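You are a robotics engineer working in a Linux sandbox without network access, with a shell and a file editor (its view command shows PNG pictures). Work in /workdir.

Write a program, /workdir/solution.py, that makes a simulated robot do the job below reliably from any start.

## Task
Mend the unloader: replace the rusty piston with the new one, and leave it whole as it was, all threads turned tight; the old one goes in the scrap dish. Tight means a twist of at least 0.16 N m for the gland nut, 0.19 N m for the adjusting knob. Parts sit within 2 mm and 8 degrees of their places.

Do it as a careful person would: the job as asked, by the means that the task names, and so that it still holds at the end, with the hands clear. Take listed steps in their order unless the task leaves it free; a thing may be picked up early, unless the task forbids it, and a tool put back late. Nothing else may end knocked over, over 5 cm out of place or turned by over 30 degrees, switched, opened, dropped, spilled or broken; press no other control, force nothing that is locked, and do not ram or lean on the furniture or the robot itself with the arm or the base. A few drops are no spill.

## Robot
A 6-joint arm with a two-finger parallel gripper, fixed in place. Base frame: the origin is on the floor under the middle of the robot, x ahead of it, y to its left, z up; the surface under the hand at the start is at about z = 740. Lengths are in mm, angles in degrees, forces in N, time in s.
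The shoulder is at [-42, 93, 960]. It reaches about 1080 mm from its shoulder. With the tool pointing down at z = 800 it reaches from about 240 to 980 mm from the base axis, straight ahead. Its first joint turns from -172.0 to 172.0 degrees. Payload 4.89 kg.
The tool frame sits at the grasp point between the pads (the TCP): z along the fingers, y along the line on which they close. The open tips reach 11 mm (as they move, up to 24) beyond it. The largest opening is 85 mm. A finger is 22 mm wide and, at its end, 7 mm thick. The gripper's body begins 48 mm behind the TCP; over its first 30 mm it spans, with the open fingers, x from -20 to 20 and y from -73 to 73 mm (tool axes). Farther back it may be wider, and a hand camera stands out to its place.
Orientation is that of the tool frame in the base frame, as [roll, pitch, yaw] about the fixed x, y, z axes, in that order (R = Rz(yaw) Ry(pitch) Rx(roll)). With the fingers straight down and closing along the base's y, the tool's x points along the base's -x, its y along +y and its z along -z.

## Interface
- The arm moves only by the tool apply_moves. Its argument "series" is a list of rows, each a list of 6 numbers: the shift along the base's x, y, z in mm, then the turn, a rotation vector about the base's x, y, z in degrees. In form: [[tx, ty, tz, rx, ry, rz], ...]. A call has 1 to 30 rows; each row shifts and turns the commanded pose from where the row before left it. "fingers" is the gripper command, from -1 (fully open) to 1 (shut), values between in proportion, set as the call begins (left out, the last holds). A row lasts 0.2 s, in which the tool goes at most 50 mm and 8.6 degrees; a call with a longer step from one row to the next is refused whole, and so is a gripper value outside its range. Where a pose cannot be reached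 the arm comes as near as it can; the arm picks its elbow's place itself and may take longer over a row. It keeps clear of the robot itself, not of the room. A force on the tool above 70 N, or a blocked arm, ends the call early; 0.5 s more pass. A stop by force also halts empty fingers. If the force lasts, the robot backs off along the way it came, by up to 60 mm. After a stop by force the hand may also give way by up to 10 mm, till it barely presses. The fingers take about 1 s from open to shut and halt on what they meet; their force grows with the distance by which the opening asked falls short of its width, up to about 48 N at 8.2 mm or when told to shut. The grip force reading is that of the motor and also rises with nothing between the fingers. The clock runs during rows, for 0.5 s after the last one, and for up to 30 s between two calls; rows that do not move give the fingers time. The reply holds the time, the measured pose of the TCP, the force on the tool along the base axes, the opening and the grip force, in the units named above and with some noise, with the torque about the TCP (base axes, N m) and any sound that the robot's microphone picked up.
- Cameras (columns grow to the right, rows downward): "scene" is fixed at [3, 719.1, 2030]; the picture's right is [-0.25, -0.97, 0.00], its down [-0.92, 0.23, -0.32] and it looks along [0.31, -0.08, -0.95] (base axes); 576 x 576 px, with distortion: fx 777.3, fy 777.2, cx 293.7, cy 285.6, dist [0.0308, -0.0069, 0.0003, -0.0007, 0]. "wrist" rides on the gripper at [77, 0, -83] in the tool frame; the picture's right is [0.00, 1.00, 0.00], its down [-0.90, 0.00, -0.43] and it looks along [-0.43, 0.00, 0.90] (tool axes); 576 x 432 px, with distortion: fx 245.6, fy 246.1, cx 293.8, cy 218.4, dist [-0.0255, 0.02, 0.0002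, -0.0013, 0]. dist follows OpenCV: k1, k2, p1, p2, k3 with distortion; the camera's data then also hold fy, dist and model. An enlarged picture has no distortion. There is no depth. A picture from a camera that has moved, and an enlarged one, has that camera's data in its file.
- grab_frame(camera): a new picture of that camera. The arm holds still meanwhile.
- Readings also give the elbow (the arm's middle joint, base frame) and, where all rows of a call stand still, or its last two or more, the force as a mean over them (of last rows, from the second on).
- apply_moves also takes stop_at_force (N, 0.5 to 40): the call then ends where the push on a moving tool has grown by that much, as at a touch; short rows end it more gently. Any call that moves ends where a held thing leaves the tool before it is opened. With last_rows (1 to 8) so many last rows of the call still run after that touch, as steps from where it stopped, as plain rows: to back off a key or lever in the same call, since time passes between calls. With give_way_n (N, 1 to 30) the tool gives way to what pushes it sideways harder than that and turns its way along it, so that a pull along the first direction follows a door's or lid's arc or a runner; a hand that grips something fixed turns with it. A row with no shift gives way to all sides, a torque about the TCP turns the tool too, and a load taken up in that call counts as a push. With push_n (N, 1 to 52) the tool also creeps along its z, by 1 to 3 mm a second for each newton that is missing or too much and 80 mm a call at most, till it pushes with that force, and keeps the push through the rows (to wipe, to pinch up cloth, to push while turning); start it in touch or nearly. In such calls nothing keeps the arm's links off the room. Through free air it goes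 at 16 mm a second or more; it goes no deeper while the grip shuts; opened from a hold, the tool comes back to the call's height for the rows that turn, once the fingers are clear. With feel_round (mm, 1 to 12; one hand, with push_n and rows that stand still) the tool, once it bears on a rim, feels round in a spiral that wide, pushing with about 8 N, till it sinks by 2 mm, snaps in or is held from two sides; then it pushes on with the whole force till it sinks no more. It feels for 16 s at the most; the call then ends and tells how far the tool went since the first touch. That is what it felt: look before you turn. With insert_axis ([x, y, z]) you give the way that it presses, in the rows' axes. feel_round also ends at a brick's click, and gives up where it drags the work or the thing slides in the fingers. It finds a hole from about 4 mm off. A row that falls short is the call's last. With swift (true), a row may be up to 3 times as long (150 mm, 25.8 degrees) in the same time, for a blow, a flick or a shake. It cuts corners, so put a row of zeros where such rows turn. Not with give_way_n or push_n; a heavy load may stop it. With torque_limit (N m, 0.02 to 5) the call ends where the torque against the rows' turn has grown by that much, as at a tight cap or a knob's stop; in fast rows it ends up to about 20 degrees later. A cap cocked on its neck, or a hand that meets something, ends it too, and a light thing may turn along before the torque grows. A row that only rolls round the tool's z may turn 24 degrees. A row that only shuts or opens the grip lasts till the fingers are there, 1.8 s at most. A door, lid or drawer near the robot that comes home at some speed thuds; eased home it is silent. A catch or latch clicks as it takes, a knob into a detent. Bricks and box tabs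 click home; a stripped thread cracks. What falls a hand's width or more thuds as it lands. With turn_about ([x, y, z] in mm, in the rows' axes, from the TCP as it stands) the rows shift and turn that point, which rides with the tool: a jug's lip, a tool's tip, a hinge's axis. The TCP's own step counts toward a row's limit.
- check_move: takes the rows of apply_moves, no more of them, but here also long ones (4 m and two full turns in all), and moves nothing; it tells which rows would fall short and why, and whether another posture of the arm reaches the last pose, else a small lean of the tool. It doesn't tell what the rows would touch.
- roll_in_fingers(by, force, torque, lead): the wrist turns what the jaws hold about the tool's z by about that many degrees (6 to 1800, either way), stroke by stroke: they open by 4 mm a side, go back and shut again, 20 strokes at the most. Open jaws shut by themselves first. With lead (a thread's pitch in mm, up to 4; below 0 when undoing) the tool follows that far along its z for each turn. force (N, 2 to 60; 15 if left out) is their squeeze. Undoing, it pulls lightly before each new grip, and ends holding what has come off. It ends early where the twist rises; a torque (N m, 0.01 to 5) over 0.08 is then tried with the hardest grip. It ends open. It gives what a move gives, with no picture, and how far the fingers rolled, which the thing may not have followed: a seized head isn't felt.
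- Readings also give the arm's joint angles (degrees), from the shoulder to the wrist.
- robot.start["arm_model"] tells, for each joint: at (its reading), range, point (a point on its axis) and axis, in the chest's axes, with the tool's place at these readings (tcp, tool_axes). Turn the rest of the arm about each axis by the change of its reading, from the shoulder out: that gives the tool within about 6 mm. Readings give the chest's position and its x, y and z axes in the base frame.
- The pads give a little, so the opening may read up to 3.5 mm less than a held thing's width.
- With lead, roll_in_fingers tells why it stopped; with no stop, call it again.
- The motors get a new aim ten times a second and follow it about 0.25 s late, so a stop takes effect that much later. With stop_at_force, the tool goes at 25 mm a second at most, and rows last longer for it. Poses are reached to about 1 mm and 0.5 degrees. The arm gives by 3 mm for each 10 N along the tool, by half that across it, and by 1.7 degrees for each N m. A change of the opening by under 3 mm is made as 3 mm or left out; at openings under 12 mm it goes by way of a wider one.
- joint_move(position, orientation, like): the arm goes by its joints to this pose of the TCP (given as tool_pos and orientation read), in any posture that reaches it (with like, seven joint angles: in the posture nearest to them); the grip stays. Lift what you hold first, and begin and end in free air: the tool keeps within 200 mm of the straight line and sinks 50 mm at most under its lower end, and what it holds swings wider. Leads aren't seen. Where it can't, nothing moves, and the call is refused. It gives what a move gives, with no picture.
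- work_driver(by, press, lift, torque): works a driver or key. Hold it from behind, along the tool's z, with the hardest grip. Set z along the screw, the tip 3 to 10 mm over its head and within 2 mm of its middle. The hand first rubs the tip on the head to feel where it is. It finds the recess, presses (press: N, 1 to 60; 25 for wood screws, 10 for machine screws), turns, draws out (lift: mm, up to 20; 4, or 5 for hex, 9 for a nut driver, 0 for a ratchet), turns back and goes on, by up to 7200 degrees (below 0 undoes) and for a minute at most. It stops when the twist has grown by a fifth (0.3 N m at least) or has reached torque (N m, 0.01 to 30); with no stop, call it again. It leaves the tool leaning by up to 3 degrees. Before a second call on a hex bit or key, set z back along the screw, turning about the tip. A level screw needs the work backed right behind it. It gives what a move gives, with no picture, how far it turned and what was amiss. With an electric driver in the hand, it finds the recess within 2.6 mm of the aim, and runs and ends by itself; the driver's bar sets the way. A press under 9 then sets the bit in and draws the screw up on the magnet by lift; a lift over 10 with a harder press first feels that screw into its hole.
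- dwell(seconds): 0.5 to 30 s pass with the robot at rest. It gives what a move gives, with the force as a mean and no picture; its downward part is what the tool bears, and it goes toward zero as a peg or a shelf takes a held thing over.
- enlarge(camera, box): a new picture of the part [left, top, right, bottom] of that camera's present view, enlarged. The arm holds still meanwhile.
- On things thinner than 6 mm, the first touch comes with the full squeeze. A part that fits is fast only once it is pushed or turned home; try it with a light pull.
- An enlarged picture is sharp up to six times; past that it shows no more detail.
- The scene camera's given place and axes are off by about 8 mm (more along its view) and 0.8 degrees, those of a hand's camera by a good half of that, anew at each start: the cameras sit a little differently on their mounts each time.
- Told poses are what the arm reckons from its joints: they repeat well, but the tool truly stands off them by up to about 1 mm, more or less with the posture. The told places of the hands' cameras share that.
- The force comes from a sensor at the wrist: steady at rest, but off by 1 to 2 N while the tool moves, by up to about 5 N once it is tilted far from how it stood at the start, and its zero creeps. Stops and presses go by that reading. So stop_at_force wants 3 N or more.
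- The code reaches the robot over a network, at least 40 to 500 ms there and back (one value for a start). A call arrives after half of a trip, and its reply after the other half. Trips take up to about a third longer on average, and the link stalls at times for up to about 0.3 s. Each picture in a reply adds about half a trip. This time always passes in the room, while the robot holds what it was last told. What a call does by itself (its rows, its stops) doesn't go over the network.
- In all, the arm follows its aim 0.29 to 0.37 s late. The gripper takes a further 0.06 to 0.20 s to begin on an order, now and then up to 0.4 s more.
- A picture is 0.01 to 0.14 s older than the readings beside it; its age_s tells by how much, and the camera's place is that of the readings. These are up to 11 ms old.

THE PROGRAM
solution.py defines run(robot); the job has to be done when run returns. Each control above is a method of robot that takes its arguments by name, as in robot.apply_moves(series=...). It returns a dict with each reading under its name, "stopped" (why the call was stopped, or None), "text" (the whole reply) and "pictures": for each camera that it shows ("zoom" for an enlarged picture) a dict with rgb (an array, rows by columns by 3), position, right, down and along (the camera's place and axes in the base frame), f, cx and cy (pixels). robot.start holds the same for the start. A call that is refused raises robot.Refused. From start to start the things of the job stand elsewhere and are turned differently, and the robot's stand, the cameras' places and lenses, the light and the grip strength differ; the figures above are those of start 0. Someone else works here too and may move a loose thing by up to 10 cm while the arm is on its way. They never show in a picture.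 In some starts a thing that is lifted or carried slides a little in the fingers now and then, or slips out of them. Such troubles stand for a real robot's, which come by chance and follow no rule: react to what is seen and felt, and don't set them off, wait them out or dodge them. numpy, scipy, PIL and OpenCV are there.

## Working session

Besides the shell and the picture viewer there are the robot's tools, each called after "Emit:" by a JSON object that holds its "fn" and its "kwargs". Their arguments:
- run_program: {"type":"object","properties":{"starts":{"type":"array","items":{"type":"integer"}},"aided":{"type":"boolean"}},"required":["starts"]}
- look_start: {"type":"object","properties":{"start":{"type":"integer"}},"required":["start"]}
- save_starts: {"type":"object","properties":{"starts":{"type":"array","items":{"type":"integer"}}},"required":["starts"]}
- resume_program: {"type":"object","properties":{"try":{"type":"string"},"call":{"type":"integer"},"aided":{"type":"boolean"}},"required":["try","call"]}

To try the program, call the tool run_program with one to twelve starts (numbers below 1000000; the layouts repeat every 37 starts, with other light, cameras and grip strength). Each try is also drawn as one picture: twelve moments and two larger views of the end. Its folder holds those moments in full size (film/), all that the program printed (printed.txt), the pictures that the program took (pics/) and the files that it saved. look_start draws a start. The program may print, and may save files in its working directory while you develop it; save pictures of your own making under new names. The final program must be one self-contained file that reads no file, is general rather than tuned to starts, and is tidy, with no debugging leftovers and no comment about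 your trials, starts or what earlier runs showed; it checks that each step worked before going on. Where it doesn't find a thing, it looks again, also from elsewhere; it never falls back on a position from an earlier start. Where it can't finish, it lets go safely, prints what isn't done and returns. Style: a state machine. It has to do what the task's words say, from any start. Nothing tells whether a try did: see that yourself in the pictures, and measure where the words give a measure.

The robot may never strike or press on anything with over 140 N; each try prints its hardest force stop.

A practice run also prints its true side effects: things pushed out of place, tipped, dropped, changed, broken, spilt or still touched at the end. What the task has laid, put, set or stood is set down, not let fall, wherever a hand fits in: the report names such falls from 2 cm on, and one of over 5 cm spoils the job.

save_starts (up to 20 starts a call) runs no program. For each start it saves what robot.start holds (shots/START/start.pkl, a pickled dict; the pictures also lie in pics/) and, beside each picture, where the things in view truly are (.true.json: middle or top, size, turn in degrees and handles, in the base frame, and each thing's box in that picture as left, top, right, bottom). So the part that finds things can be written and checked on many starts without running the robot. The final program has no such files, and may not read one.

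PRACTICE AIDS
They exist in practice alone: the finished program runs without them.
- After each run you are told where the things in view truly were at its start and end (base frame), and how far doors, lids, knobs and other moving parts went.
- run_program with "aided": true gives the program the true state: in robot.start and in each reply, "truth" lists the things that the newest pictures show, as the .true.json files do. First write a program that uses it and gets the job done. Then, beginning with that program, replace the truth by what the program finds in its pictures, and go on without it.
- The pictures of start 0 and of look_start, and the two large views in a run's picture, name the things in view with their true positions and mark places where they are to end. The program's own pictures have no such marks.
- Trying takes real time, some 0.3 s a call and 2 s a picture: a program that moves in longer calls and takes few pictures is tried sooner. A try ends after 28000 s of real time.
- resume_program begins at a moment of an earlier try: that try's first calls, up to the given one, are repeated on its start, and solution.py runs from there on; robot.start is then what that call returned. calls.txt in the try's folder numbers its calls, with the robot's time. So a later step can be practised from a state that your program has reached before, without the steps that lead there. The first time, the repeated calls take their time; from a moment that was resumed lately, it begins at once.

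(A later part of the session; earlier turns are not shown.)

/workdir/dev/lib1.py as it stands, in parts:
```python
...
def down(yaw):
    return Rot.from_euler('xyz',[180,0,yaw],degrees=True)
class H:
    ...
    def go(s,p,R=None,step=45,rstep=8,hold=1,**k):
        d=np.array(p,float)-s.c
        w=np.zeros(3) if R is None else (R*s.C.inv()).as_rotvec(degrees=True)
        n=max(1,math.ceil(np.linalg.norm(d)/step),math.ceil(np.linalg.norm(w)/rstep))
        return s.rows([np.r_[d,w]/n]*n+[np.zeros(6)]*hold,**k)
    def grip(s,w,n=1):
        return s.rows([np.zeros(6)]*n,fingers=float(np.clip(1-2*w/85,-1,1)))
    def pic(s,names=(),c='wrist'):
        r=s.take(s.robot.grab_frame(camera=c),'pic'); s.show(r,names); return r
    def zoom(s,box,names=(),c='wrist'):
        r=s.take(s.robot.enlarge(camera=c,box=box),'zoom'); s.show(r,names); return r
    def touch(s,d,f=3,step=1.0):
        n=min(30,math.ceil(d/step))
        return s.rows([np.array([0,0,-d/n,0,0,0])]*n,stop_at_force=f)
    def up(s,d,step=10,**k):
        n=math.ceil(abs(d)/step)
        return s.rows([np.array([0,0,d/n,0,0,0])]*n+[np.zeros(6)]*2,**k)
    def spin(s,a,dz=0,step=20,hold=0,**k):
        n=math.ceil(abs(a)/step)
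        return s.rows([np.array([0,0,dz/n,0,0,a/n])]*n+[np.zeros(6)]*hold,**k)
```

View /tmp/a.png

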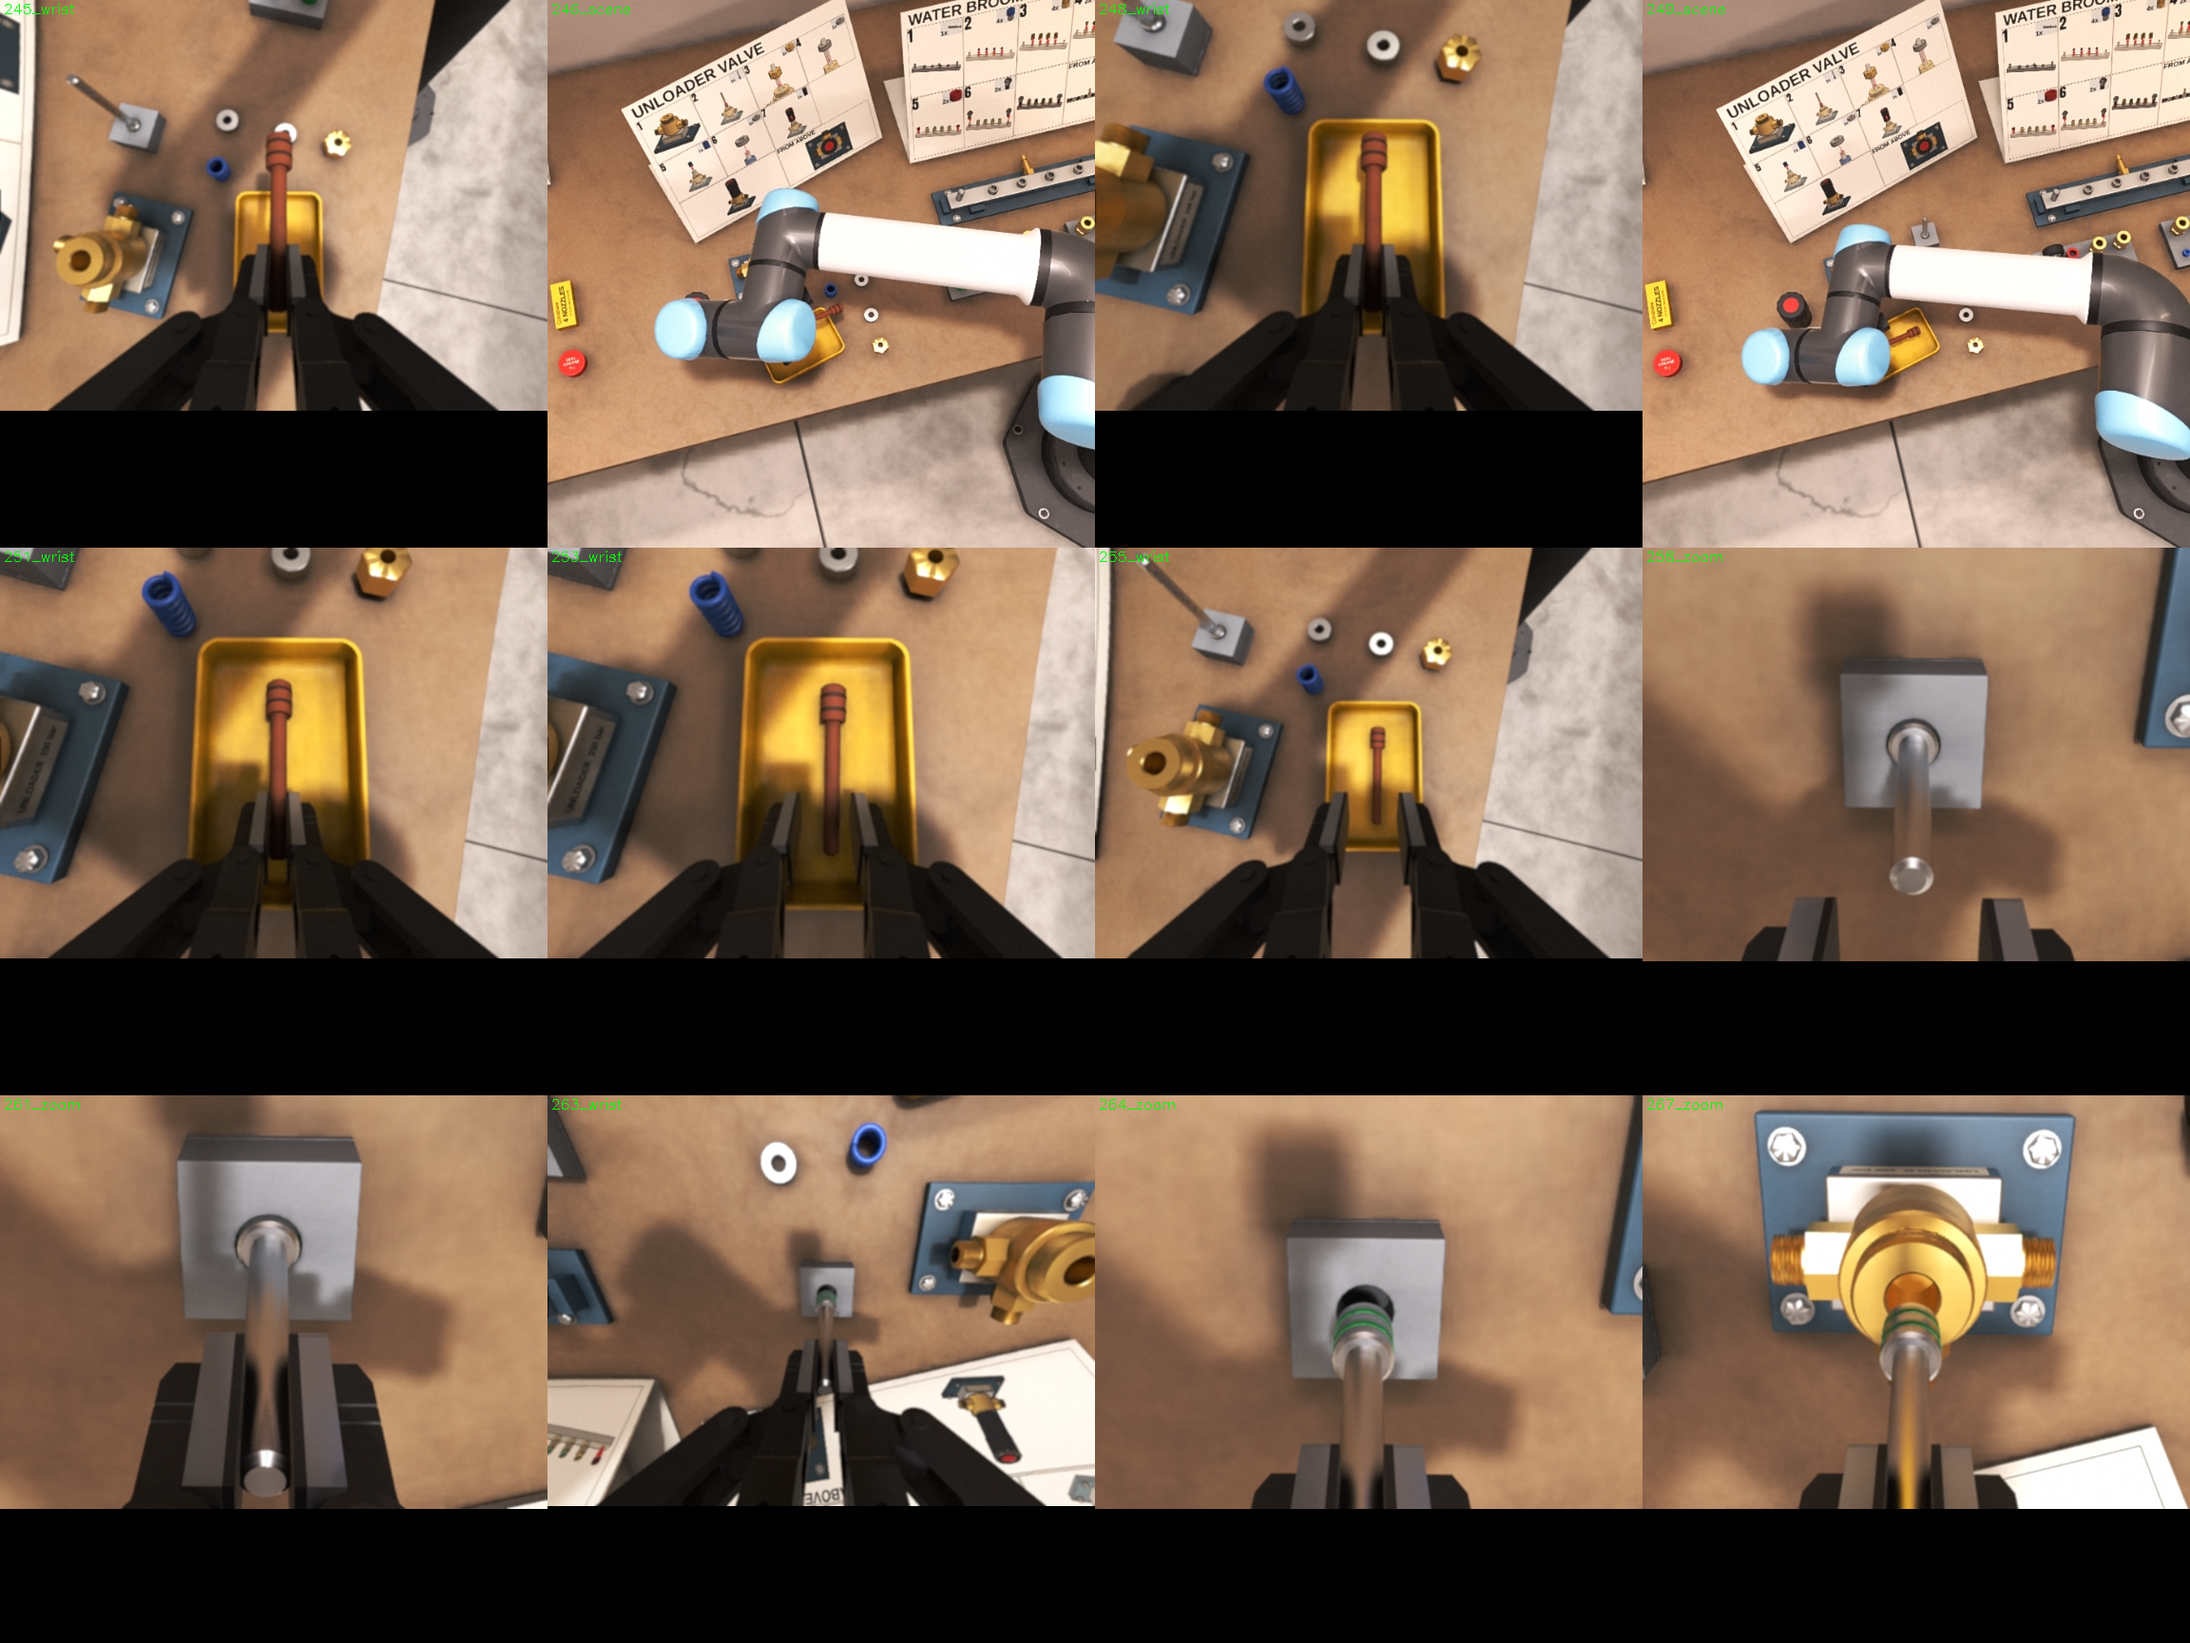

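```bash
cd /workdir; cat dev/lib1.py > solution.py; cat >> solution.py <<'EOF'
def run(robot):
    h=H(robot)
    D=down(180)
    h.go([455.5,730,919],D)
    h.touch(36,4,1.2)
    h.grip(45,2)
    h.up(45,20)
    h.zoom([220,130,370,280],['new'])
    h.go([270,560,935],D)
    h.go([270,560,772.3],D)
    h.grip(18,2)
    h.go([270,560,930],D)
    h.go([455,730,930],D)
    h.zoom([220,170,370,320],['nut'])
    for off in (3,2,1,0):
        h.go([455,730+off,926],D)
        h.touch(15,4,1.0)
        h.pic(['nut','new'])
        if off: h.go([455,730+off,926],D)
    h.go([455,730,862],D,step=5,stop_at_force=8)
    h.spin(210)
    h.touch(15,5,1)
    h.pic(['nut','new'])
    h.up(-1.5)
    for k in range(6):
        r=h.spin(-300,-1.25,step=15,torque_limit=0.12)
        h.pic(['nut','new'])
        if r['stopped']: break
        h.grip(42,1)
        h.spin(300,step=23)
        h.grip(18,2)
    for i in range(14):
        r=h.spin(-2,hold=2)
        if abs(r['torque'][2])>0.6: break
    h.grip(45,1)
    h.up(85,30)
    h.zoom([220,130,370,280],['new','nut'])
EOF
```

```text
(no output)
```

Emit:
{"fn": "resume_program", "kwargs": {"try": "009_start0", "call": 259, "aided": true}}

```text
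start 0: the program ran to its end; ended at 830 s after 65 calls; force stops 0; side effects: none; picture: runs/010_start0/film.png
truly, at the start (base frame, mm): new piston middle [495.0, 595.0, 790.0], turned -90.0 degrees; adjusting knob middle [455.0, 730.0, 853.0], turned -90.0 degrees; scrap top [304.0, 699.0, 744.0], turned 103.0 degrees; swivel castor middle [389.0, 386.0, 790.0], turned -90.0 degrees; green nozzle middle [341.0, 389.0, 757.0], turned -90.0 degrees; yellow nozzle middle [341.0, 343.0, 757.0], turned -90.0 degrees; height spacer middle [389.0, 343.0, 764.0], turned -90.0 degrees; quick coupler middle [389.0, 297.0, 775.0], turned -90.0 degrees; jet strainer middle [341.0, 297.0, 756.0], turned -90.0 degrees; quick coupler middle [389.0, 251.0, 775.0], turned -90.0 degrees; jet strainer middle [341.0, 251.0, 756.0], turned -90.0 degrees; scrap dish middle [304.0, 699.0, 752.0], turned 103.0 degrees
truly, at the end (base frame, mm): new piston middle [455.0, 730.0, 843.0], turned -91.0 degrees; spring washer middle [330.0, 560.0, 744.0], turned -90.0 degrees; valve spring middle [391.0, 621.0, 755.0], turned -90.0 degrees; spring washer middle [400.0, 560.0, 744.0], turned -90.0 degrees; gland nut middle [455.0, 730.0, 827.0], turned 34.0 degrees; adjusting knob middle [401.0, 856.0, 783.0], turned -103.0 degrees; rusty piston middle [301.0, 699.0, 750.0], turned 14.0 degrees; scrap top [304.0, 698.0, 744.0], turned 103.0 degrees; scrap dish middle [304.0, 698.0, 752.0], turned 103.0 degrees; valve leaflet middle [703.0, 672.0, 873.0], turned -72.0 degrees; swivel castor middle [389.0, 386.0, 790.0], turned -90.0 degrees; green nozzle middle [341.0, 389.0, 757.0], turned -90.0 degrees; nozzle pack middle [485.0, 1095.0, 749.0], turned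 0.0 degrees; grease tin middle [375.0, 1095.0, 749.0], turned -90.0 degrees; height spacer middle [389.0, 343.0, 764.0], turned -90.0 degrees; yellow nozzle middle [341.0, 343.0, 757.0], turned -90.0 degrees
, -0.3, 0.2] T=[0.05, 0.03, -0.01] w=42.1 g=0.0 
apply 800.7 p=[455.1, 730.5, 846.4] o=[-180.0, 0.3, 29.9] F=[-0.16, 0.85, 0.5] T=[0.05, 0.02, 0.0] w=31.3 g=48.6 
apply 804.1 p=[454.4, 729.9, 845.6] o=[180.0, 0.0, -137.7] F=[0.7, 1.6, 1.3] T=[0.02, 0.04, -0.19] w=31.3 g=47.6 stopped in row 13: the torque grew by the amount asked; the commanded pose is now the measured one
   T new piston [455.0, 730.0, 843.0] -91.0 0 [795.0, 890.0]
   T gland nut [455.0, 730.0, 827.0] 44.0 0 [817.0, 836.0]
apply 806.0 p=[454.4, 729.9, 845.6] o=[-179.9, 0.0, -138.5] F=[0.68, 0.19, 0.42] T=[-0.01, 0.03, 0.22] w=31.3 g=48.0 
apply 807.5 p=[454.4, 729.9, 845.6] o=[-179.9, 0.0, -140.5] F=[0.54, 0.25, 0.51] T=[-0.03, 0.05, 0.22] w=31.3 g=48.0 
apply 809.0 p=[454.4, 729.9, 845.6] o=[-180.0, 0.0, -142.7] F=[0.39, 0.26, 0.49] T=[-0.02, 0.03, 0.26] w=31.3 g=47.9 
apply 810.6 p=[454.4, 729.9, 845.6] o=[179.8, 0.0, -144.3] F=[0.29, 0.05, 0.3] T=[0.03, 0.03, 0.29] w=31.3 g=47.7 
apply 812.1 p=[454.4, 729.8, 845.6] o=[179.7, 0.0, -146.3] F=[0.52, -0.25, 0.27] T=[0.06, 0.07, 0.31] w=31.3 g=47.7 
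apply 813.7 p=[454.4, 729.9, 845.5] o=[179.9, 0.4, -148.4] F=[0.61, -0.23, 0.6] T=[0.04, 0.11, 0.28] w=31.3 g=48.0 
apply 815.2 p=[454.2, 729.9, 845.6] o=[-179.9, 0.1, -150.6] F=[0.06, 0.21, 0.51] T=[-0.04, -0.01, 0.25] w=31.3 g=47.6 
apply 816.7 p=[454.3, 729.9, 845.6] o=[-179.9, 0.1, -152.4] F=[0.11, 0.34, 0.32] T=[-0.03, 0.02, 0.2] w=30.8 g=48.2 
apply 818.2 p=[454.2, 729.9, 845.6] o=[-179.9, 0.1, -154.9] F=[0.01, 0.18, 0.32] T=[-0.01, -0.02, 0.13] w=30.8 g=47.6 
apply 819.8 p=[454.2, 729.9, 845.6] o=[-179.9, 0.1, -156.8] F=[0.1, 0.31, 0.43] T=[-0.03, -0.01, 0.08] w=30.4 g=47.5 
apply 821.3 p=[454.2, 729.9, 845.6] o=[180.0, 0.1, -158.7] F=[0.13, 0.17, 0.44] T=[-0.01, -0.01, 0.03] w=30.4 g=48.3 
apply 822.8 p=[454.1, 729.9, 845.6] o=[180.0, 0.1, -160.8] F=[-0.01, 0.01, 0.1] T=[0.06, 0.0, -0.01] w=29.9 g=47.9 
apply 824.4 p=[454.1, 730.0, 845.6] o=[180.0, 0.1, -163.0] F=[-0.01, 0.07, 0.42] T=[0.01, 0.02, -0.06] w=29.7 g=48.0 
apply 825.9 p=[454.1, 730.0, 845.6] o=[-180.0, 0.1, -165.0] F=[-0.1, -0.05, 0.36] T=[0.04, -0.02, -0.12] w=29.7 g=47.8 
apply 827.4 p=[454.0, 730.0, 845.6] o=[-180.0, 0.1, -165.0] F=[-0.07, -0.15, 0.3] T=[0.04, -0.02, 0.01] w=45.3 g=0.1 
apply 829.4 p=[453.9, 730.3, 930.9] o=[-180.0, 0.1, -165.0] F=[-0.27, -0.03, 0.59] T=[-0.06, -0.03, 0.01] w=45.3 g=0.1 
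   T new piston [455.0, 730.0, 843.0] -91.0 0 [795.0, 890.0]
   T gland nut [455.0, 730.0, 827.0] 34.0 0 [817.0, 836.0]
```

```bash
cd /workdir; cat runs/010_start0/printed.txt | cut -c1-220 | head -58; tail -1 runs/010_start0/calls.txt
```

```text
start 702.5 p=[457.9, 730.3, 919.0] o=[-179.9, -0.2, -179.7] F=[-0.3, 0.1, -1.3] T=[-0.02, -0.06, 0.0] w=8.7 g=47.7 taken
apply 703.9 p=[455.7, 729.8, 919.5] o=[-179.8, 0.2, 179.8] F=[-0.2, 0.1, -1.0] T=[0.0, -0.05, 0.0] w=8.7 g=47.8 
apply 710.7 p=[456.2, 730.4, 887.5] o=[-179.8, 0.3, 179.8] F=[-0.4, 0.1, 0.4] T=[0.01, -0.07, 0.02] w=8.7 g=47.9 stopped in row 30: FORCE r
apply 712.6 p=[456.2, 730.4, 887.5] o=[-179.8, 0.3, 179.8] F=[-0.32, 0.12, 0.22] T=[-0.03, -0.06, 0.02] w=45.5 g=0.0 
apply 714.6 p=[456.2, 730.2, 932.5] o=[-179.8, 0.2, 179.8] F=[-0.38, 0.27, -0.21] T=[-0.06, -0.07, -0.01] w=45.5 g=0.0 
   T new piston [454.0, 730.0, 843.0] -90.0 0 [795.0, 890.0]
apply 717.3 p=[270.5, 560.2, 934.8] o=[-179.9, 0.3, 179.8] F=[0.1, 0.3, 0.0] T=[-0.05, 0.01, 0.0] w=45.5 g=0.1 
apply 719.2 p=[270.6, 559.7, 771.5] o=[-179.8, 0.2, 179.8] F=[-0.3, 0.2, -0.1] T=[-0.02, -0.05, 0.01] w=45.5 g=0.1 
apply 721.2 p=[270.6, 559.8, 771.7] o=[-179.8, 0.3, 179.8] F=[-0.22, 0.19, 0.34] T=[-0.03, -0.05, 0.02] w=31.3 g=47.7 
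apply 723.1 p=[270.3, 560.1, 930.0] o=[-179.8, 0.2, 179.8] F=[-0.2, -0.2, -1.2] T=[0.04, -0.03, 0.01] w=31.3 g=47.6 
apply 725.4 p=[455.4, 729.6, 929.4] o=[-179.8, 0.3, 179.8] F=[-0.6, -0.2, -0.5] T=[0.03, -0.1, 0.01] w=31.3 g=48.1 
   T gland nut [455.0, 730.0, 907.0] -180.0 0 [898.0, 917.0]
apply 727.1 p=[454.9, 733.2, 925.2] o=[-179.8, 0.2, 179.8] F=[-0.5, -0.1, -0.4] T=[0.03, -0.05, 0.01] w=31.3 g=47.4 
apply 729.5 p=[454.9, 733.3, 921.8] o=[-179.8, 0.2, 179.8] F=[0.0, 0.1, 0.8] T=[-0.02, -0.02, 0.02] w=31.3 g=48.0 stopped in row 8: FORCE ro
   T new piston [454.0, 730.0, 842.0] -90.0 0 [795.0, 890.0]
   T gland nut [455.0, 733.0, 899.0] -180.0 0 [890.0, 909.0]
apply 731.2 p=[455.1, 733.3, 925.3] o=[-179.8, 0.2, 179.8] F=[-0.1, 0.1, -0.7] T=[-0.01, -0.02, 0.02] w=31.3 g=47.8 
apply 732.5 p=[455.8, 732.0, 926.2] o=[-179.8, 0.3, 179.8] F=[-0.1, 0.4, -0.6] T=[-0.05, -0.02, 0.0] w=31.3 g=47.3 
apply 736.5 p=[455.6, 732.1, 910.8] o=[-179.8, 0.2, 179.8] F=[-0.2, 0.2, -0.5] T=[-0.03, -0.05, 0.01] w=31.3 g=47.8 
   T new piston [455.0, 731.0, 843.0] -90.0 1 [795.0, 890.0]
   T gland nut [455.0, 732.0, 888.0] -180.0 0 [879.0, 898.0]
apply 738.2 p=[455.6, 732.3, 925.8] o=[-179.8, 0.2, 179.8] F=[-0.1, -0.4, -1.2] T=[0.06, -0.02, -0.01] w=31.3 g=48.3 
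apply 739.5 p=[455.5, 731.2, 925.5] o=[-179.8, 0.3, 179.8] F=[-0.1, 0.3, -1.2] T=[-0.03, -0.02, -0.01] w=31.3 g=47.7 
apply 743.4 p=[455.3, 731.4, 910.8] o=[-179.8, 0.2, 179.8] F=[-0.3, 0.0, -1.0] T=[0.0, -0.06, 0.02] w=31.3 g=47.7 
   T new piston [455.0, 730.0, 843.0] -90.0 0 [795.0, 890.0]
   T gland nut [455.0, 731.0, 889.0] -180.0 0 [879.0, 898.0]
apply 745.2 p=[455.4, 731.3, 925.7] o=[-179.8, 0.3, 179.8] F=[0.0, 0.2, -1.0] T=[-0.03, -0.01, 0.0] w=31.3 g=48.2 
apply 746.5 p=[455.2, 730.3, 925.5] o=[-179.8, 0.3, 179.8] F=[0.2, 0.0, -0.7] T=[0.0, 0.01, -0.01] w=31.3 g=47.7 
apply 750.4 p=[455.2, 730.4, 910.7] o=[-179.8, 0.2, 179.8] F=[0.2, 0.6, -0.4] T=[-0.08, 0.04, 0.02] w=31.3 g=47.2 
   T new piston [454.0, 730.0, 843.0] -90.0 0 [795.0, 890.0]
   T gland nut [455.0, 730.0, 889.0] -180.0 0 [879.0, 898.0]
apply 754.0 p=[455.4, 730.3, 861.7] o=[-179.8, 0.2, 179.8] F=[-0.2, -0.1, -0.2] T=[0.02, -0.04, 0.01] w=31.3 g=47.8 
apply 757.1 p=[455.2, 730.5, 861.7] o=[179.9, 0.4, 29.5] F=[-0.3, 0.3, -0.7] T=[-0.03, -0.06, 0.03] w=31.3 g=48.1 
apply 760.3 p=[454.8, 730.1, 853.6] o=[179.9, 0.4, 30.0] F=[-0.2, 0.3, 1.1] T=[-0.04, 0.04, 0.01] w=31.3 g=47.7 stopped in row 12: FORCE r
   T new piston [455.0, 730.0, 843.0] -91.0 0 [795.0, 890.0]
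   T gland nut [455.0, 730.0, 831.0] 31.0 0 [822.0, 841.0]
apply 762.2 p=[454.8, 730.0, 853.6] o=[-180.0, 0.5, 30.0] F=[-2.7, 0.45, 2.83] T=[-0.08, 0.07, 0.0] w=31.3 g=48.0 
apply 767.1 p=[454.5, 730.0, 852.5] o=[179.9, 0.3, 90.1] F=[-3.8, -0.1, 4.2] T=[-0.07, -0.01, 0.03] w=31.3 g=48.5 
   T new piston [455.0, 730.0, 843.0] -91.0 0 [795.0, 890.0]
   T gland nut [455.0, 730.0, 830.0] 91.0 0 [820.0, 839.0]
apply 769.3 p=[454.5, 730.0, 852.5] o=[179.9, 0.3, 90.0] F=[-0.25, 0.42, 0.57] T=[-0.06, 0.0, 0.01] w=42.1 g=0.1 
apply 773.0 p=[455.2, 730.1, 850.0] o=[-179.8, 0.2, 29.8] F=[0.2, 0.4, 0.3] T=[-0.05, 0.02, 0.01] w=42.1 g=0.1 
apply 775.0 p=[455.0, 730.4, 850.1] o=[-179.8, 0.2, 29.8] F=[-0.42, 1.3, 0.47] T=[0.0, 0.04, 0.01] w=31.3 g=47.7 
apply 779.9 p=[454.7, 730.7, 848.7] o=[-179.7, 0.2, 89.6] F=[-3.0, -0.4, 1.2] T=[-0.08, 0.01, 0.03] w=31.3 g=48.1 
   T new piston [455.0, 730.0, 843.0] -91.0 0 [795.0, 890.0]
   T gland nut [455.0, 730.0, 829.0] 151.0 0 [819.0, 838.0]
apply 781.8 p=[455.3, 729.4, 847.8] o=[-179.7, 0.2, 90.0] F=[-0.74, 0.26, 0.45] T=[-0.05, -0.01, 0.01] w=42.1 g=0.1 
apply 785.5 p=[455.4, 730.0, 848.4] o=[-179.9, 0.2, 29.8] F=[0.4, 0.2, 0.2] T=[-0.02, 0.03, 0.01] w=42.1 g=0.0 
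apply 787.8 p=[455.2, 730.3, 848.5] o=[-179.9, 0.2, 29.8] F=[-0.24, 0.95, 0.34] T=[0.04, 0.0, 0.0] w=31.3 g=47.4 
apply 792.8 p=[454.5, 730.5, 847.1] o=[-179.7, 0.1, 89.7] F=[-1.7, 4.0, 1.7] T=[0.07, 0.21, 0.03] w=31.3 g=46.9 
   T new piston [455.0, 730.0, 843.0] -91.0 0 [795.0, 890.0]
   T gland nut [455.0, 730.0, 827.0] -149.0 0 [818.0, 837.0]
apply 795.1 p=[454.6, 730.5, 847.1] o=[-179.6, 0.1, 89.5] F=[-0.3, 0.14, 0.02] T=[0.03, -0.04, 0.01] w=42.1 g=0.0 
apply 798.8 p=[455.2, 730.2, 846.3] o=[179.9, 0.3, 29.9] F=[0.2, -0.3, 0.2] T=[0.05, 0.03, -0.01] w=42.1 g=0.0 
apply 800.7 p=[455.1, 730.5, 846.4] o=[-180.0, 0.3, 29.9] F=[-0.16, 0.85, 0.5] T=[0.05, 0.02, 0.0] w=31.3 g=48.6 
apply 804.1 p=[454.4, 729.9, 845.6] o=[180.0, 0.0, -137.7] F=[0.7, 1.6, 1.3] T=[0.02, 0.04, -0.19] w=31.3 g=47.6 stopped in row 13: the torque grew by the amount asked; the commanded pose is now the measured one
   T new piston [455.0, 730.0, 843.0] -91.0 0 [795.0, 890.0]
   T gland nut [455.0, 730.0, 827.0] 44.0 0 [817.0, 836.0]
324 829.6 s enlarge
```

```bash
cd /workdir; cat dev/lib1.py > solution.py; cat >> solution.py <<'EOF'
def run(robot):
    h=H(robot)
    D=down(180)
    for name,spot,w,seat,zg in (('washer',(329.7,560.3),26,836,766),('spring',(390.7,620.5),22,845,770),('washer',(400,559.7),26,875,766)):
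        print('==',name)
        h.go([*spot,930],D)
        h.go([*spot,zg],D)
        h.grip(w-8,2)
        h.go([*spot,930],D)
        top=zg-740+890
        h.go([455,730,930],D)
        for off in ((3,2,1.5) if seat<870 else ()):
            h.go([455+off,730,top+4],D)
            h.touch(12,4,1.0)
            h.go([455+off,730,top+4],D)
        h.go([455,730,top+4],D)
        h.touch(890-seat+8,4,2.0)
        h.grip(42,1)
        h.go([455,730,930],D)
        h.pic([name])
    h.grip(85,1)
    h.go([420,820,930],D)
    h.go([401,856,840],D)
    h.go([401,856,812],D)
    h.grip(40,2)
    h.go([401,850,840],D)
    h.go([380,780,975],D)
    h.go([455,730,975],down(180))
    h.pic(['knob'])
    h.go([455,730,905],D,step=5,stop_at_force=8)
    for off in (4,3,2,1,0):
        h.go([455,730+off,905],D)
        h.touch(24,5,1.0)
        h.pic(['knob'])
        h.go([455,730+off,905],D)
    h.spin(210)
    h.touch(24,5,1)
    h.up(-1.0)
    h.L=0
    for k in range(7):
        r=h.spin(-300,-1.25,step=15,torque_limit=0.12)
        h.pic(['knob'])
        if r['stopped']: break
        h.grip(62,1)
        h.spin(300,step=23)
        h.grip(40,2)
    for i in range(14):
        r=h.spin(-2,hold=2)
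        if abs(r['torque'][2])>0.6: break
    h.grip(65,1)
    h.up(60,30)
    h.zoom([220,130,370,280],['knob','washer','spring','nut','new'])
EOF
```

```text
(no output)
```

Emit:
{"fn": "resume_program", "kwargs": {"try": "010_start0", "call": 324, "aided": true}}

```text
start 0: the program ran to its end; ended at 1074 s after 120 calls; force stops 0; side effects: none; picture: runs/011_start0/film.png
truly, at the start (base frame, mm): new piston middle [495.0, 595.0, 790.0], turned -90.0 degrees; adjusting knob middle [455.0, 730.0, 853.0], turned -90.0 degrees; scrap top [304.0, 699.0, 744.0], turned 103.0 degrees; swivel castor middle [389.0, 386.0, 790.0], turned -90.0 degrees; green nozzle middle [341.0, 389.0, 757.0], turned -90.0 degrees; yellow nozzle middle [341.0, 343.0, 757.0], turned -90.0 degrees; height spacer middle [389.0, 343.0, 764.0], turned -90.0 degrees; quick coupler middle [389.0, 297.0, 775.0], turned -90.0 degrees; jet strainer middle [341.0, 297.0, 756.0], turned -90.0 degrees; quick coupler middle [389.0, 251.0, 775.0], turned -90.0 degrees; jet strainer middle [341.0, 251.0, 756.0], turned -90.0 degrees; scrap dish middle [304.0, 699.0, 752.0], turned 103.0 degrees
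truly, at the end (base frame, mm): adjusting knob middle [455.0, 730.0, 853.0], turned 166.0 degrees; rusty piston middle [301.0, 699.0, 750.0], turned 14.0 degrees; scrap top [304.0, 698.0, 744.0], turned 103.0 degrees; scrap dish middle [304.0, 698.0, 752.0], turned 103.0 degrees; valve leaflet middle [703.0, 672.0, 873.0], turned -72.0 degrees; swivel castor middle [389.0, 386.0, 790.0], turned -90.0 degrees; green nozzle middle [341.0, 389.0, 757.0], turned -90.0 degrees; nozzle pack middle [485.0, 1095.0, 749.0], turned 0.0 degrees; grease tin middle [375.0, 1095.0, 749.0], turned -90.0 degrees; height spacer middle [389.0, 343.0, 764.0], turned -90.0 degrees; yellow nozzle middle [341.0, 343.0, 757.0], turned -90.0 degrees
F=[0.0, 0.1, 0.1] T=[0.0, -0.02, 0.0] w=62.3 g=0.1 
apply 1039.3 p=[455.4, 730.6, 885.4] o=[-179.7, 0.0, 30.3] F=[-1.16, 2.57, 0.96] T=[0.07, -0.07, 0.02] w=49.9 g=40.0 
apply 1044.3 p=[454.6, 731.0, 884.3] o=[-179.7, 0.0, 90.2] F=[-3.0, 3.8, 4.0] T=[0.01, 0.06, 0.03] w=49.9 g=40.1 
   T adjusting knob [455.0, 730.0, 854.0] 47.0 0 [811.0, 897.0]
apply 1046.4 p=[454.5, 731.1, 884.3] o=[-179.7, 0.0, 90.1] F=[-0.35, 0.15, 0.19] T=[0.02, -0.04, -0.01] w=61.6 g=0.1 
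apply 1050.2 p=[456.1, 729.3, 882.3] o=[179.9, 0.1, 30.2] F=[-0.3, 0.1, 0.3] T=[0.01, -0.06, 0.0] w=61.6 g=0.1 
apply 1052.1 p=[455.3, 730.4, 883.2] o=[-179.9, 0.0, 30.2] F=[-1.07, 2.54, 0.85] T=[0.05, -0.02, 0.0] w=49.7 g=41.7 
apply 1056.3 p=[453.9, 730.4, 882.3] o=[-179.9, 0.0, 164.2] F=[-0.6, -0.1, -0.4] T=[0.05, -0.04, -0.21] w=49.7 g=41.8 
   T adjusting knob [455.0, 730.0, 853.0] -179.0 0 [810.0, 896.0]
apply 1058.2 p=[453.9, 730.4, 882.3] o=[-179.9, 0.0, 163.6] F=[0.12, -0.06, 0.12] T=[-0.01, 0.03, 0.25] w=49.7 g=41.8 
apply 1059.8 p=[453.9, 730.5, 882.3] o=[-179.9, 0.0, 161.4] F=[0.15, -0.13, 0.39] T=[0.02, -0.01, 0.26] w=49.7 g=42.1 
apply 1061.3 p=[454.0, 730.5, 882.2] o=[-179.9, 0.0, 159.4] F=[0.06, -0.15, 0.52] T=[0.03, -0.02, 0.29] w=49.7 g=42.0 
apply 1062.8 p=[454.0, 730.5, 882.2] o=[-179.9, 0.0, 157.8] F=[-0.11, -0.03, 0.54] T=[0.0, -0.04, 0.33] w=49.7 g=42.6 
apply 1064.3 p=[454.0, 730.5, 882.2] o=[-179.9, 0.0, 155.7] F=[0.13, -0.09, 0.42] T=[0.0, 0.01, 0.36] w=49.7 g=41.5 
apply 1065.8 p=[454.0, 730.6, 882.2] o=[-179.9, 0.0, 153.8] F=[0.24, -0.39, 0.37] T=[0.02, -0.01, 0.36] w=49.7 g=41.7 
apply 1067.4 p=[454.0, 730.6, 882.2] o=[-179.9, 0.0, 151.7] F=[0.35, -0.24, 0.47] T=[0.03, 0.02, 0.35] w=49.7 g=41.7 
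apply 1068.9 p=[454.0, 730.6, 882.2] o=[-179.9, 0.0, 149.7] F=[0.38, -0.15, 0.76] T=[0.05, 0.0, 0.33] w=49.7 g=41.4 
apply 1070.4 p=[454.0, 730.6, 882.2] o=[-179.9, 0.0, 149.4] F=[0.51, -0.47, 0.79] T=[0.05, -0.03, 1.22] w=49.7 g=41.7 
apply 1072.0 p=[454.0, 730.6, 882.2] o=[-179.9, 0.0, 146.8] F=[0.04, -0.11, 0.52] T=[-0.01, -0.02, 0.01] w=65.5 g=0.0 
apply 1073.7 p=[453.6, 730.7, 942.1] o=[-179.9, 0.0, 146.9] F=[-0.3, -0.36, 0.42] T=[-0.01, -0.01, -0.01] w=65.5 g=0.0 
   T spring washer [455.0, 730.0, 841.0] -90.0 0 [836.0, 845.0]
   T valve spring [454.0, 730.0, 860.0] -90.0 0 [845.0, 875.0]
   T spring washer [454.0, 729.0, 880.0] -91.0 0 [875.0, 884.0]
   T gland nut [455.0, 730.0, 827.0] 34.0 0 [817.0, 836.0]
   T adjusting knob [455.0, 730.0, 853.0] 166.0 0 [810.0, 896.0]
```

```bash
cd /workdir; cat runs/011_start0/printed.txt | cut -c1-220 | sed 's/ o=\[[^,]*,[^,]*,/ y=/; s/ g=[0-9.]*//; s/apply//; s/, /,/g' | awk 'NR>7' | grep -v "930\.\|929\." | head -110; tail -1 runs/011_start0/calls.txt
```

```text
 841.8 p=[458.9,729.3,920.1] y= -179.7] F=[-0.3,0.0,0.3] T=[0.02,-0.04,-0.01] w=26.0 
 844.3 p=[459.0,729.6,915.6] y= -179.7] F=[0.0,0.1,1.0] T=[0.0,0.0,0.01] w=26.0 stopped in row 9: FORCE ro
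 845.6 p=[458.9,729.4,919.6] y= -179.7] F=[-0.2,0.0,-0.1] T=[0.01,-0.05,-0.01] w=26.0 
 846.9 p=[458.0,729.9,919.3] y= -179.7] F=[0.1,0.3,0.2] T=[-0.02,-0.02,0.02] w=26.0 
 849.5 p=[457.9,729.7,915.6] y= -179.7] F=[-0.2,0.0,0.8] T=[0.01,-0.04,0.01] w=26.0 stopped in row 9: FORCE ro
 850.8 p=[457.7,729.0,919.9] y= -179.7] F=[0.2,0.0,-0.1] T=[0.01,0.02,0.01] w=26.0 
 852.1 p=[457.7,729.1,919.8] y= -179.7] F=[0.1,0.1,0.0] T=[0.0,0.01,0.01] w=26.0 
 855.5 p=[457.1,729.6,908.1] y= -179.7] F=[-0.3,0.2,0.5] T=[0.0,0.01,0.01] w=26.0 
 856.8 p=[457.0,729.5,920.1] y= -179.7] F=[-0.2,0.1,-0.2] T=[-0.01,-0.05,0.0] w=26.0 
 858.1 p=[455.7,729.0,920.1] y= -179.7] F=[0.0,0.1,-0.3] T=[0.02,-0.01,0.0] w=26.0 
 865.0 p=[455.4,729.4,861.8] y= -179.7] F=[0.0,0.4,1.3] T=[-0.01,-0.04,0.01] w=26.0 stopped in row 30: FORCE r
 866.5 p=[455.4,729.4,861.8] y= -179.7] F=[-0.17,0.22,0.87] T=[0.0,-0.01,0.01] w=42.1 
   T spring washer [455.0,729.0,841.0] -90.0 0 [836.0,845.0]
   T spring washer [400.0,560.0,744.0] -90.0 0 [740.0,749.0]
== spring
 872.1 p=[391.6,619.6,769.7] y= -179.7] F=[-0.1,0.4,0.5] T=[-0.03,-0.03,0.01] w=42.1 
 874.1 p=[391.5,619.7,769.7] y= -179.7] F=[-0.08,0.18,0.77] T=[-0.04,-0.05,0.01] w=22.1 
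 879.0 p=[458.7,729.5,924.1] y= -179.7] F=[-0.3,0.1,0.2] T=[-0.01,-0.06,0.02] w=22.1 
 882.4 p=[458.5,729.7,911.9] y= -179.7] F=[-0.2,0.1,0.4] T=[-0.02,-0.05,0.01] w=22.1 
 883.7 p=[458.6,729.6,924.0] y= -179.7] F=[-0.3,0.1,-0.5] T=[-0.02,-0.07,0.0] w=22.1 
 885.0 p=[457.4,729.8,923.9] y= -179.7] F=[-0.2,-0.1,-0.5] T=[0.04,-0.04,-0.01] w=22.1 
 888.4 p=[457.4,729.3,912.2] y= -179.7] F=[-0.1,0.0,0.3] T=[0.01,-0.03,0.0] w=22.1 
 889.7 p=[457.3,729.4,923.9] y= -179.7] F=[0.2,-0.5,-0.3] T=[0.08,0.0,-0.01] w=22.1 
 891.0 p=[457.3,729.4,923.9] y= -179.7] F=[0.2,-0.5,-0.4] T=[0.08,0.0,0.0] w=22.1 
 894.3 p=[457.3,729.4,911.3] y= -179.7] F=[-0.3,0.0,0.3] T=[0.0,-0.05,-0.01] w=22.1 
 895.6 p=[457.3,729.5,923.7] y= -179.7] F=[-0.2,0.2,-0.1] T=[-0.02,-0.05,-0.01] w=22.1 
 897.0 p=[456.2,729.7,923.3] y= -179.7] F=[-0.3,-0.3,0.4] T=[0.05,-0.05,-0.01] w=22.1 
 903.3 p=[455.8,729.4,874.9] y= -179.7] F=[-0.1,0.1,0.5] T=[0.03,-0.04,0.0] w=22.1 stopped in row 27: FORCE r
 904.8 p=[455.8,729.4,874.9] y= -179.7] F=[-0.34,-0.1,0.44] T=[0.06,-0.06,0.0] w=41.6 
   T spring washer [455.0,729.0,841.0] -90.0 0 [836.0,845.0]
   T valve spring [455.0,729.0,860.0] -90.0 0 [845.0,875.0]
   T spring washer [400.0,560.0,744.0] -90.0 0 [740.0,749.0]
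== washer
 910.6 p=[400.5,558.9,765.7] y= -179.7] F=[0.0,0.1,0.9] T=[0.01,-0.02,0.01] w=41.6 
 912.5 p=[400.6,558.8,766.0] y= -179.7] F=[0.01,0.03,1.04] T=[-0.04,0.01,0.02] w=26.0 
 917.7 p=[455.3,729.3,919.8] y= -179.7] F=[-0.1,-0.5,0.0] T=[0.1,-0.04,0.03] w=26.0 
 921.1 p=[455.3,729.3,901.4] y= -179.7] F=[0.0,0.1,0.8] T=[0.03,-0.04,0.01] w=26.0 stopped in row 12: FORCE r
 922.6 p=[455.3,729.3,901.4] y= -179.7] F=[-0.05,-0.05,0.39] T=[0.04,-0.03,0.01] w=42.1 
   T spring washer [455.0,730.0,841.0] -90.0 0 [836.0,845.0]
   T spring washer [454.0,729.0,880.0] -91.0 0 [875.0,884.0]
 931.0 p=[401.8,855.1,811.3] y= -179.7] F=[0.0,-0.2,0.6] T=[0.04,-0.01,0.01] w=85.1 
 933.1 p=[401.7,855.3,811.4] y= -179.7] F=[-0.05,-0.19,0.66] T=[0.08,-0.05,0.0] w=49.2 
 934.5 p=[401.4,849.1,840.1] y= -179.7] F=[-0.1,-0.6,-0.5] T=[0.1,-0.03,-0.01] w=49.2 
 936.4 p=[380.6,778.9,974.6] y= -179.7] F=[-0.2,-0.3,-0.8] T=[0.07,-0.03,0.0] w=49.2 
 938.1 p=[455.8,729.3,974.9] y= -179.7] F=[-0.5,0.2,-0.3] T=[-0.04,-0.08,0.01] w=49.2 
   T adjusting knob [455.0,729.0,946.0] -103.0 0 [903.0,989.0]
 942.4 p=[455.7,729.6,905.2] y= -179.7] F=[0.0,0.0,0.3] T=[0.01,-0.03,-0.01] w=49.2 
 943.8 p=[455.5,733.5,905.0] y= -179.7] F=[0.0,-0.2,0.1] T=[0.06,-0.03,0.01] w=49.2 
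 947.8 p=[455.5,733.3,893.6] y= -179.7] F=[0.0,0.0,1.0] T=[0.02,-0.04,0.01] w=49.2 stopped in row 16: FORCE r
   T adjusting knob [455.0,733.0,865.0] -103.0 0 [822.0,908.0]
 949.6 p=[455.5,733.5,904.9] y= -179.7] F=[-0.4,-0.3,-0.6] T=[0.05,-0.06,-0.02] w=49.2 
 951.0 p=[456.5,732.2,904.8] y= -179.7] F=[0.0,-0.6,-0.6] T=[0.09,-0.02,0.0] w=49.2 
 954.9 p=[455.8,732.4,893.6] y= -179.7] F=[0.2,-0.3,0.9] T=[0.08,-0.02,0.0] w=49.2 stopped in row 16: FORCE r
   T adjusting knob [455.0,732.0,865.0] -103.0 0 [822.0,908.0]
 956.6 p=[455.5,732.3,904.7] y= -179.7] F=[-0.3,-0.4,-0.2] T=[0.07,-0.06,0.0] w=49.2 
 957.9 p=[456.2,731.1,904.7] y= -179.7] F=[-0.2,-0.2,-0.4] T=[0.03,-0.02,-0.01] w=49.2 
 961.9 p=[456.2,731.1,893.5] y= -179.7] F=[0.1,-0.1,1.2] T=[0.06,-0.01,0.0] w=49.2 stopped in row 16: FORCE r
   T adjusting knob [456.0,731.0,865.0] -103.0 0 [822.0,908.0]
 963.6 p=[456.1,731.2,905.0] y= -179.7] F=[-0.2,0.0,-0.5] T=[0.0,-0.02,0.0] w=49.2 
 964.9 p=[455.8,730.3,904.9] y= -179.7] F=[0.0,0.2,-0.5] T=[-0.02,-0.01,-0.01] w=49.2 
 969.5 p=[455.3,730.3,887.9] y= -179.7] F=[-0.7,-0.4,0.8] T=[0.02,-0.09,0.02] w=49.2 stopped in row 19: FORCE r
   T adjusting knob [455.0,730.0,859.0] -103.0 0 [816.0,902.0]
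 971.2 p=[455.5,730.4,905.4] y= -179.7] F=[-0.3,0.0,0.0] T=[0.01,-0.05,0.0] w=49.2 
 972.5 p=[455.8,729.5,904.8] y= -179.7] F=[0.2,0.0,-0.2] T=[-0.01,0.0,0.0] w=49.2 
 976.5 p=[455.7,729.4,893.5] y= -179.7] F=[-0.1,0.2,1.1] T=[0.05,-0.04,0.01] w=49.2 stopped in row 16: FORCE r
   T adjusting knob [455.0,729.0,865.0] -103.0 0 [822.0,908.0]
 978.2 p=[456.0,729.3,905.2] y= -179.7] F=[0.0,-0.1,-0.7] T=[0.04,-0.02,0.0] w=49.2 
 981.3 p=[456.0,729.5,904.8] y= 29.8] F=[-0.2,0.0,-0.6] T=[0.02,-0.02,0.0] w=49.2 
 985.3 p=[455.8,729.5,893.6] y= 29.8] F=[0.2,0.1,0.9] T=[0.03,0.02,-0.01] w=49.2 stopped in row 16: FORCE r
 986.8 p=[455.8,729.5,893.6] y= 29.8] F=[0.18,0.29,2.6] T=[-0.01,0.01,0.0] w=49.2 
 991.8 p=[455.3,729.0,890.8] y= 90.4] F=[-1.5,-0.2,-0.9] T=[0.0,0.05,0.02] w=49.2 
   T adjusting knob [455.0,730.0,862.0] 167.0 0 [819.0,905.0]
 993.7 p=[455.7,729.0,890.9] y= 90.0] F=[-0.4,0.02,-0.25] T=[-0.03,0.03,0.02] w=62.3 
 997.4 p=[455.6,729.1,891.0] y= 30.2] F=[-0.4,0.0,0.3] T=[0.0,-0.06,-0.01] w=62.3 
 999.3 p=[455.1,730.2,891.3] y= 30.2] F=[-1.05,2.59,0.82] T=[0.08,-0.03,0.01] w=49.9 
 1004.3 p=[454.9,730.6,890.0] y= 90.5] F=[-3.5,4.0,2.3] T=[-0.02,-0.1,0.04] w=49.9 
   T adjusting knob [455.0,730.0,858.0] -133.0 0 [815.0,901.0]
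 1006.6 p=[454.8,730.7,890.0] y= 90.2] F=[-0.42,0.13,0.3] T=[0.03,-0.07,-0.01] w=61.6 
 1010.3 p=[456.2,729.5,888.6] y= 30.2] F=[-0.6,-0.6,0.2] T=[0.09,-0.11,0.01] w=61.6 
 1012.2 p=[455.2,730.7,889.0] y= 30.2] F=[-1.02,2.41,0.71] T=[0.05,-0.06,0.02] w=49.7 
 1017.3 p=[454.5,731.0,887.9] y= 90.5] F=[-3.0,4.2,2.0] T=[-0.04,-0.05,0.04] w=49.7 
   T adjusting knob [455.0,730.0,857.0] -73.0 0 [814.0,900.0]
 1019.7 p=[454.4,731.1,887.9] y= 90.4] F=[-0.08,0.12,0.36] T=[0.01,-0.04,0.0] w=62.3 
 1023.4 p=[455.8,729.5,886.6] y= 30.2] F=[-0.2,0.1,0.6] T=[0.0,-0.06,0.01] w=62.3 
 1026.0 p=[455.4,730.5,886.9] y= 30.2] F=[-1.15,2.98,1.3] T=[-0.05,-0.02,0.01] w=49.2 
 1031.3 p=[454.6,731.0,885.6] y= 90.5] F=[-2.8,3.7,2.5] T=[-0.06,0.05,0.04] w=49.2 
   T adjusting knob [455.0,730.0,855.0] -13.0 0 [812.0,898.0]
 1033.7 p=[454.5,731.1,885.7] y= 90.4] F=[0.19,0.1,0.43] T=[0.02,0.03,0.0] w=62.3 
 1037.4 p=[456.1,729.4,884.6] y= 30.3] F=[0.0,0.1,0.1] T=[0.0,-0.02,0.0] w=62.3 
 1039.3 p=[455.4,730.6,885.4] y= 30.3] F=[-1.16,2.57,0.96] T=[0.07,-0.07,0.02] w=49.9 
 1044.3 p=[454.6,731.0,884.3] y= 90.2] F=[-3.0,3.8,4.0] T=[0.01,0.06,0.03] w=49.9 
   T adjusting knob [455.0,730.0,854.0] 47.0 0 [811.0,897.0]
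 1046.4 p=[454.5,731.1,884.3] y= 90.1] F=[-0.35,0.15,0.19] T=[0.02,-0.04,-0.01] w=61.6 
 1050.2 p=[456.1,729.3,882.3] y= 30.2] F=[-0.3,0.1,0.3] T=[0.01,-0.06,0.0] w=61.6 
 1052.1 p=[455.3,730.4,883.2] y= 30.2] F=[-1.07,2.54,0.85] T=[0.05,-0.02,0.0] w=49.7 
 1056.3 p=[453.9,730.4,882.3] y= 164.2] F=[-0.6,-0.1,-0.4] T=[0.05,-0.04,-0.21] w=49.7 
   T adjusting knob [455.0,730.0,853.0] -179.0 0 [810.0,896.0]
 1058.2 p=[453.9,730.4,882.3] y= 163.6] F=[0.12,-0.06,0.12] T=[-0.01,0.03,0.25] w=49.7 
 1059.8 p=[453.9,730.5,882.3] y= 161.4] F=[0.15,-0.13,0.39] T=[0.02,-0.01,0.26] w=49.7 
 1061.3 p=[454.0,730.5,882.2] y= 159.4] F=[0.06,-0.15,0.52] T=[0.03,-0.02,0.29] w=49.7 
 1062.8 p=[454.0,730.5,882.2] y= 157.8] F=[-0.11,-0.03,0.54] T=[0.0,-0.04,0.33] w=49.7 
 1064.3 p=[454.0,730.5,882.2] y= 155.7] F=[0.13,-0.09,0.42] T=[0.0,0.01,0.36] w=49.7 
 1065.8 p=[454.0,730.6,882.2] y= 153.8] F=[0.24,-0.39,0.37] T=[0.02,-0.01,0.36] w=49.7 
 1067.4 p=[454.0,730.6,882.2] y= 151.7] F=[0.35,-0.24,0.47] T=[0.03,0.02,0.35] w=49.7 
 1068.9 p=[454.0,730.6,882.2] y= 149.7] F=[0.38,-0.15,0.76] T=[0.05,0.0,0.33] w=49.7 
 1070.4 p=[454.0,730.6,882.2] y= 149.4] F=[0.51,-0.47,0.79] T=[0.05,-0.03,1.22] w=49.7 
 1072.0 p=[454.0,730.6,882.2] y= 146.8] F=[0.04,-0.11,0.52] T=[-0.01,-0.02,0.01] w=65.5 
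 1073.7 p=[453.6,730.7,942.1] y= 146.9] F=[-0.3,-0.36,0.42] T=[-0.01,-0.01,-0.01] w=65.5 
   T spring washer [455.0,730.0,841.0] -90.0 0 [836.0,845.0]
   T valve spring [454.0,730.0,860.0] -90.0 0 [845.0,875.0]
444 1074.0 s enlarge
```

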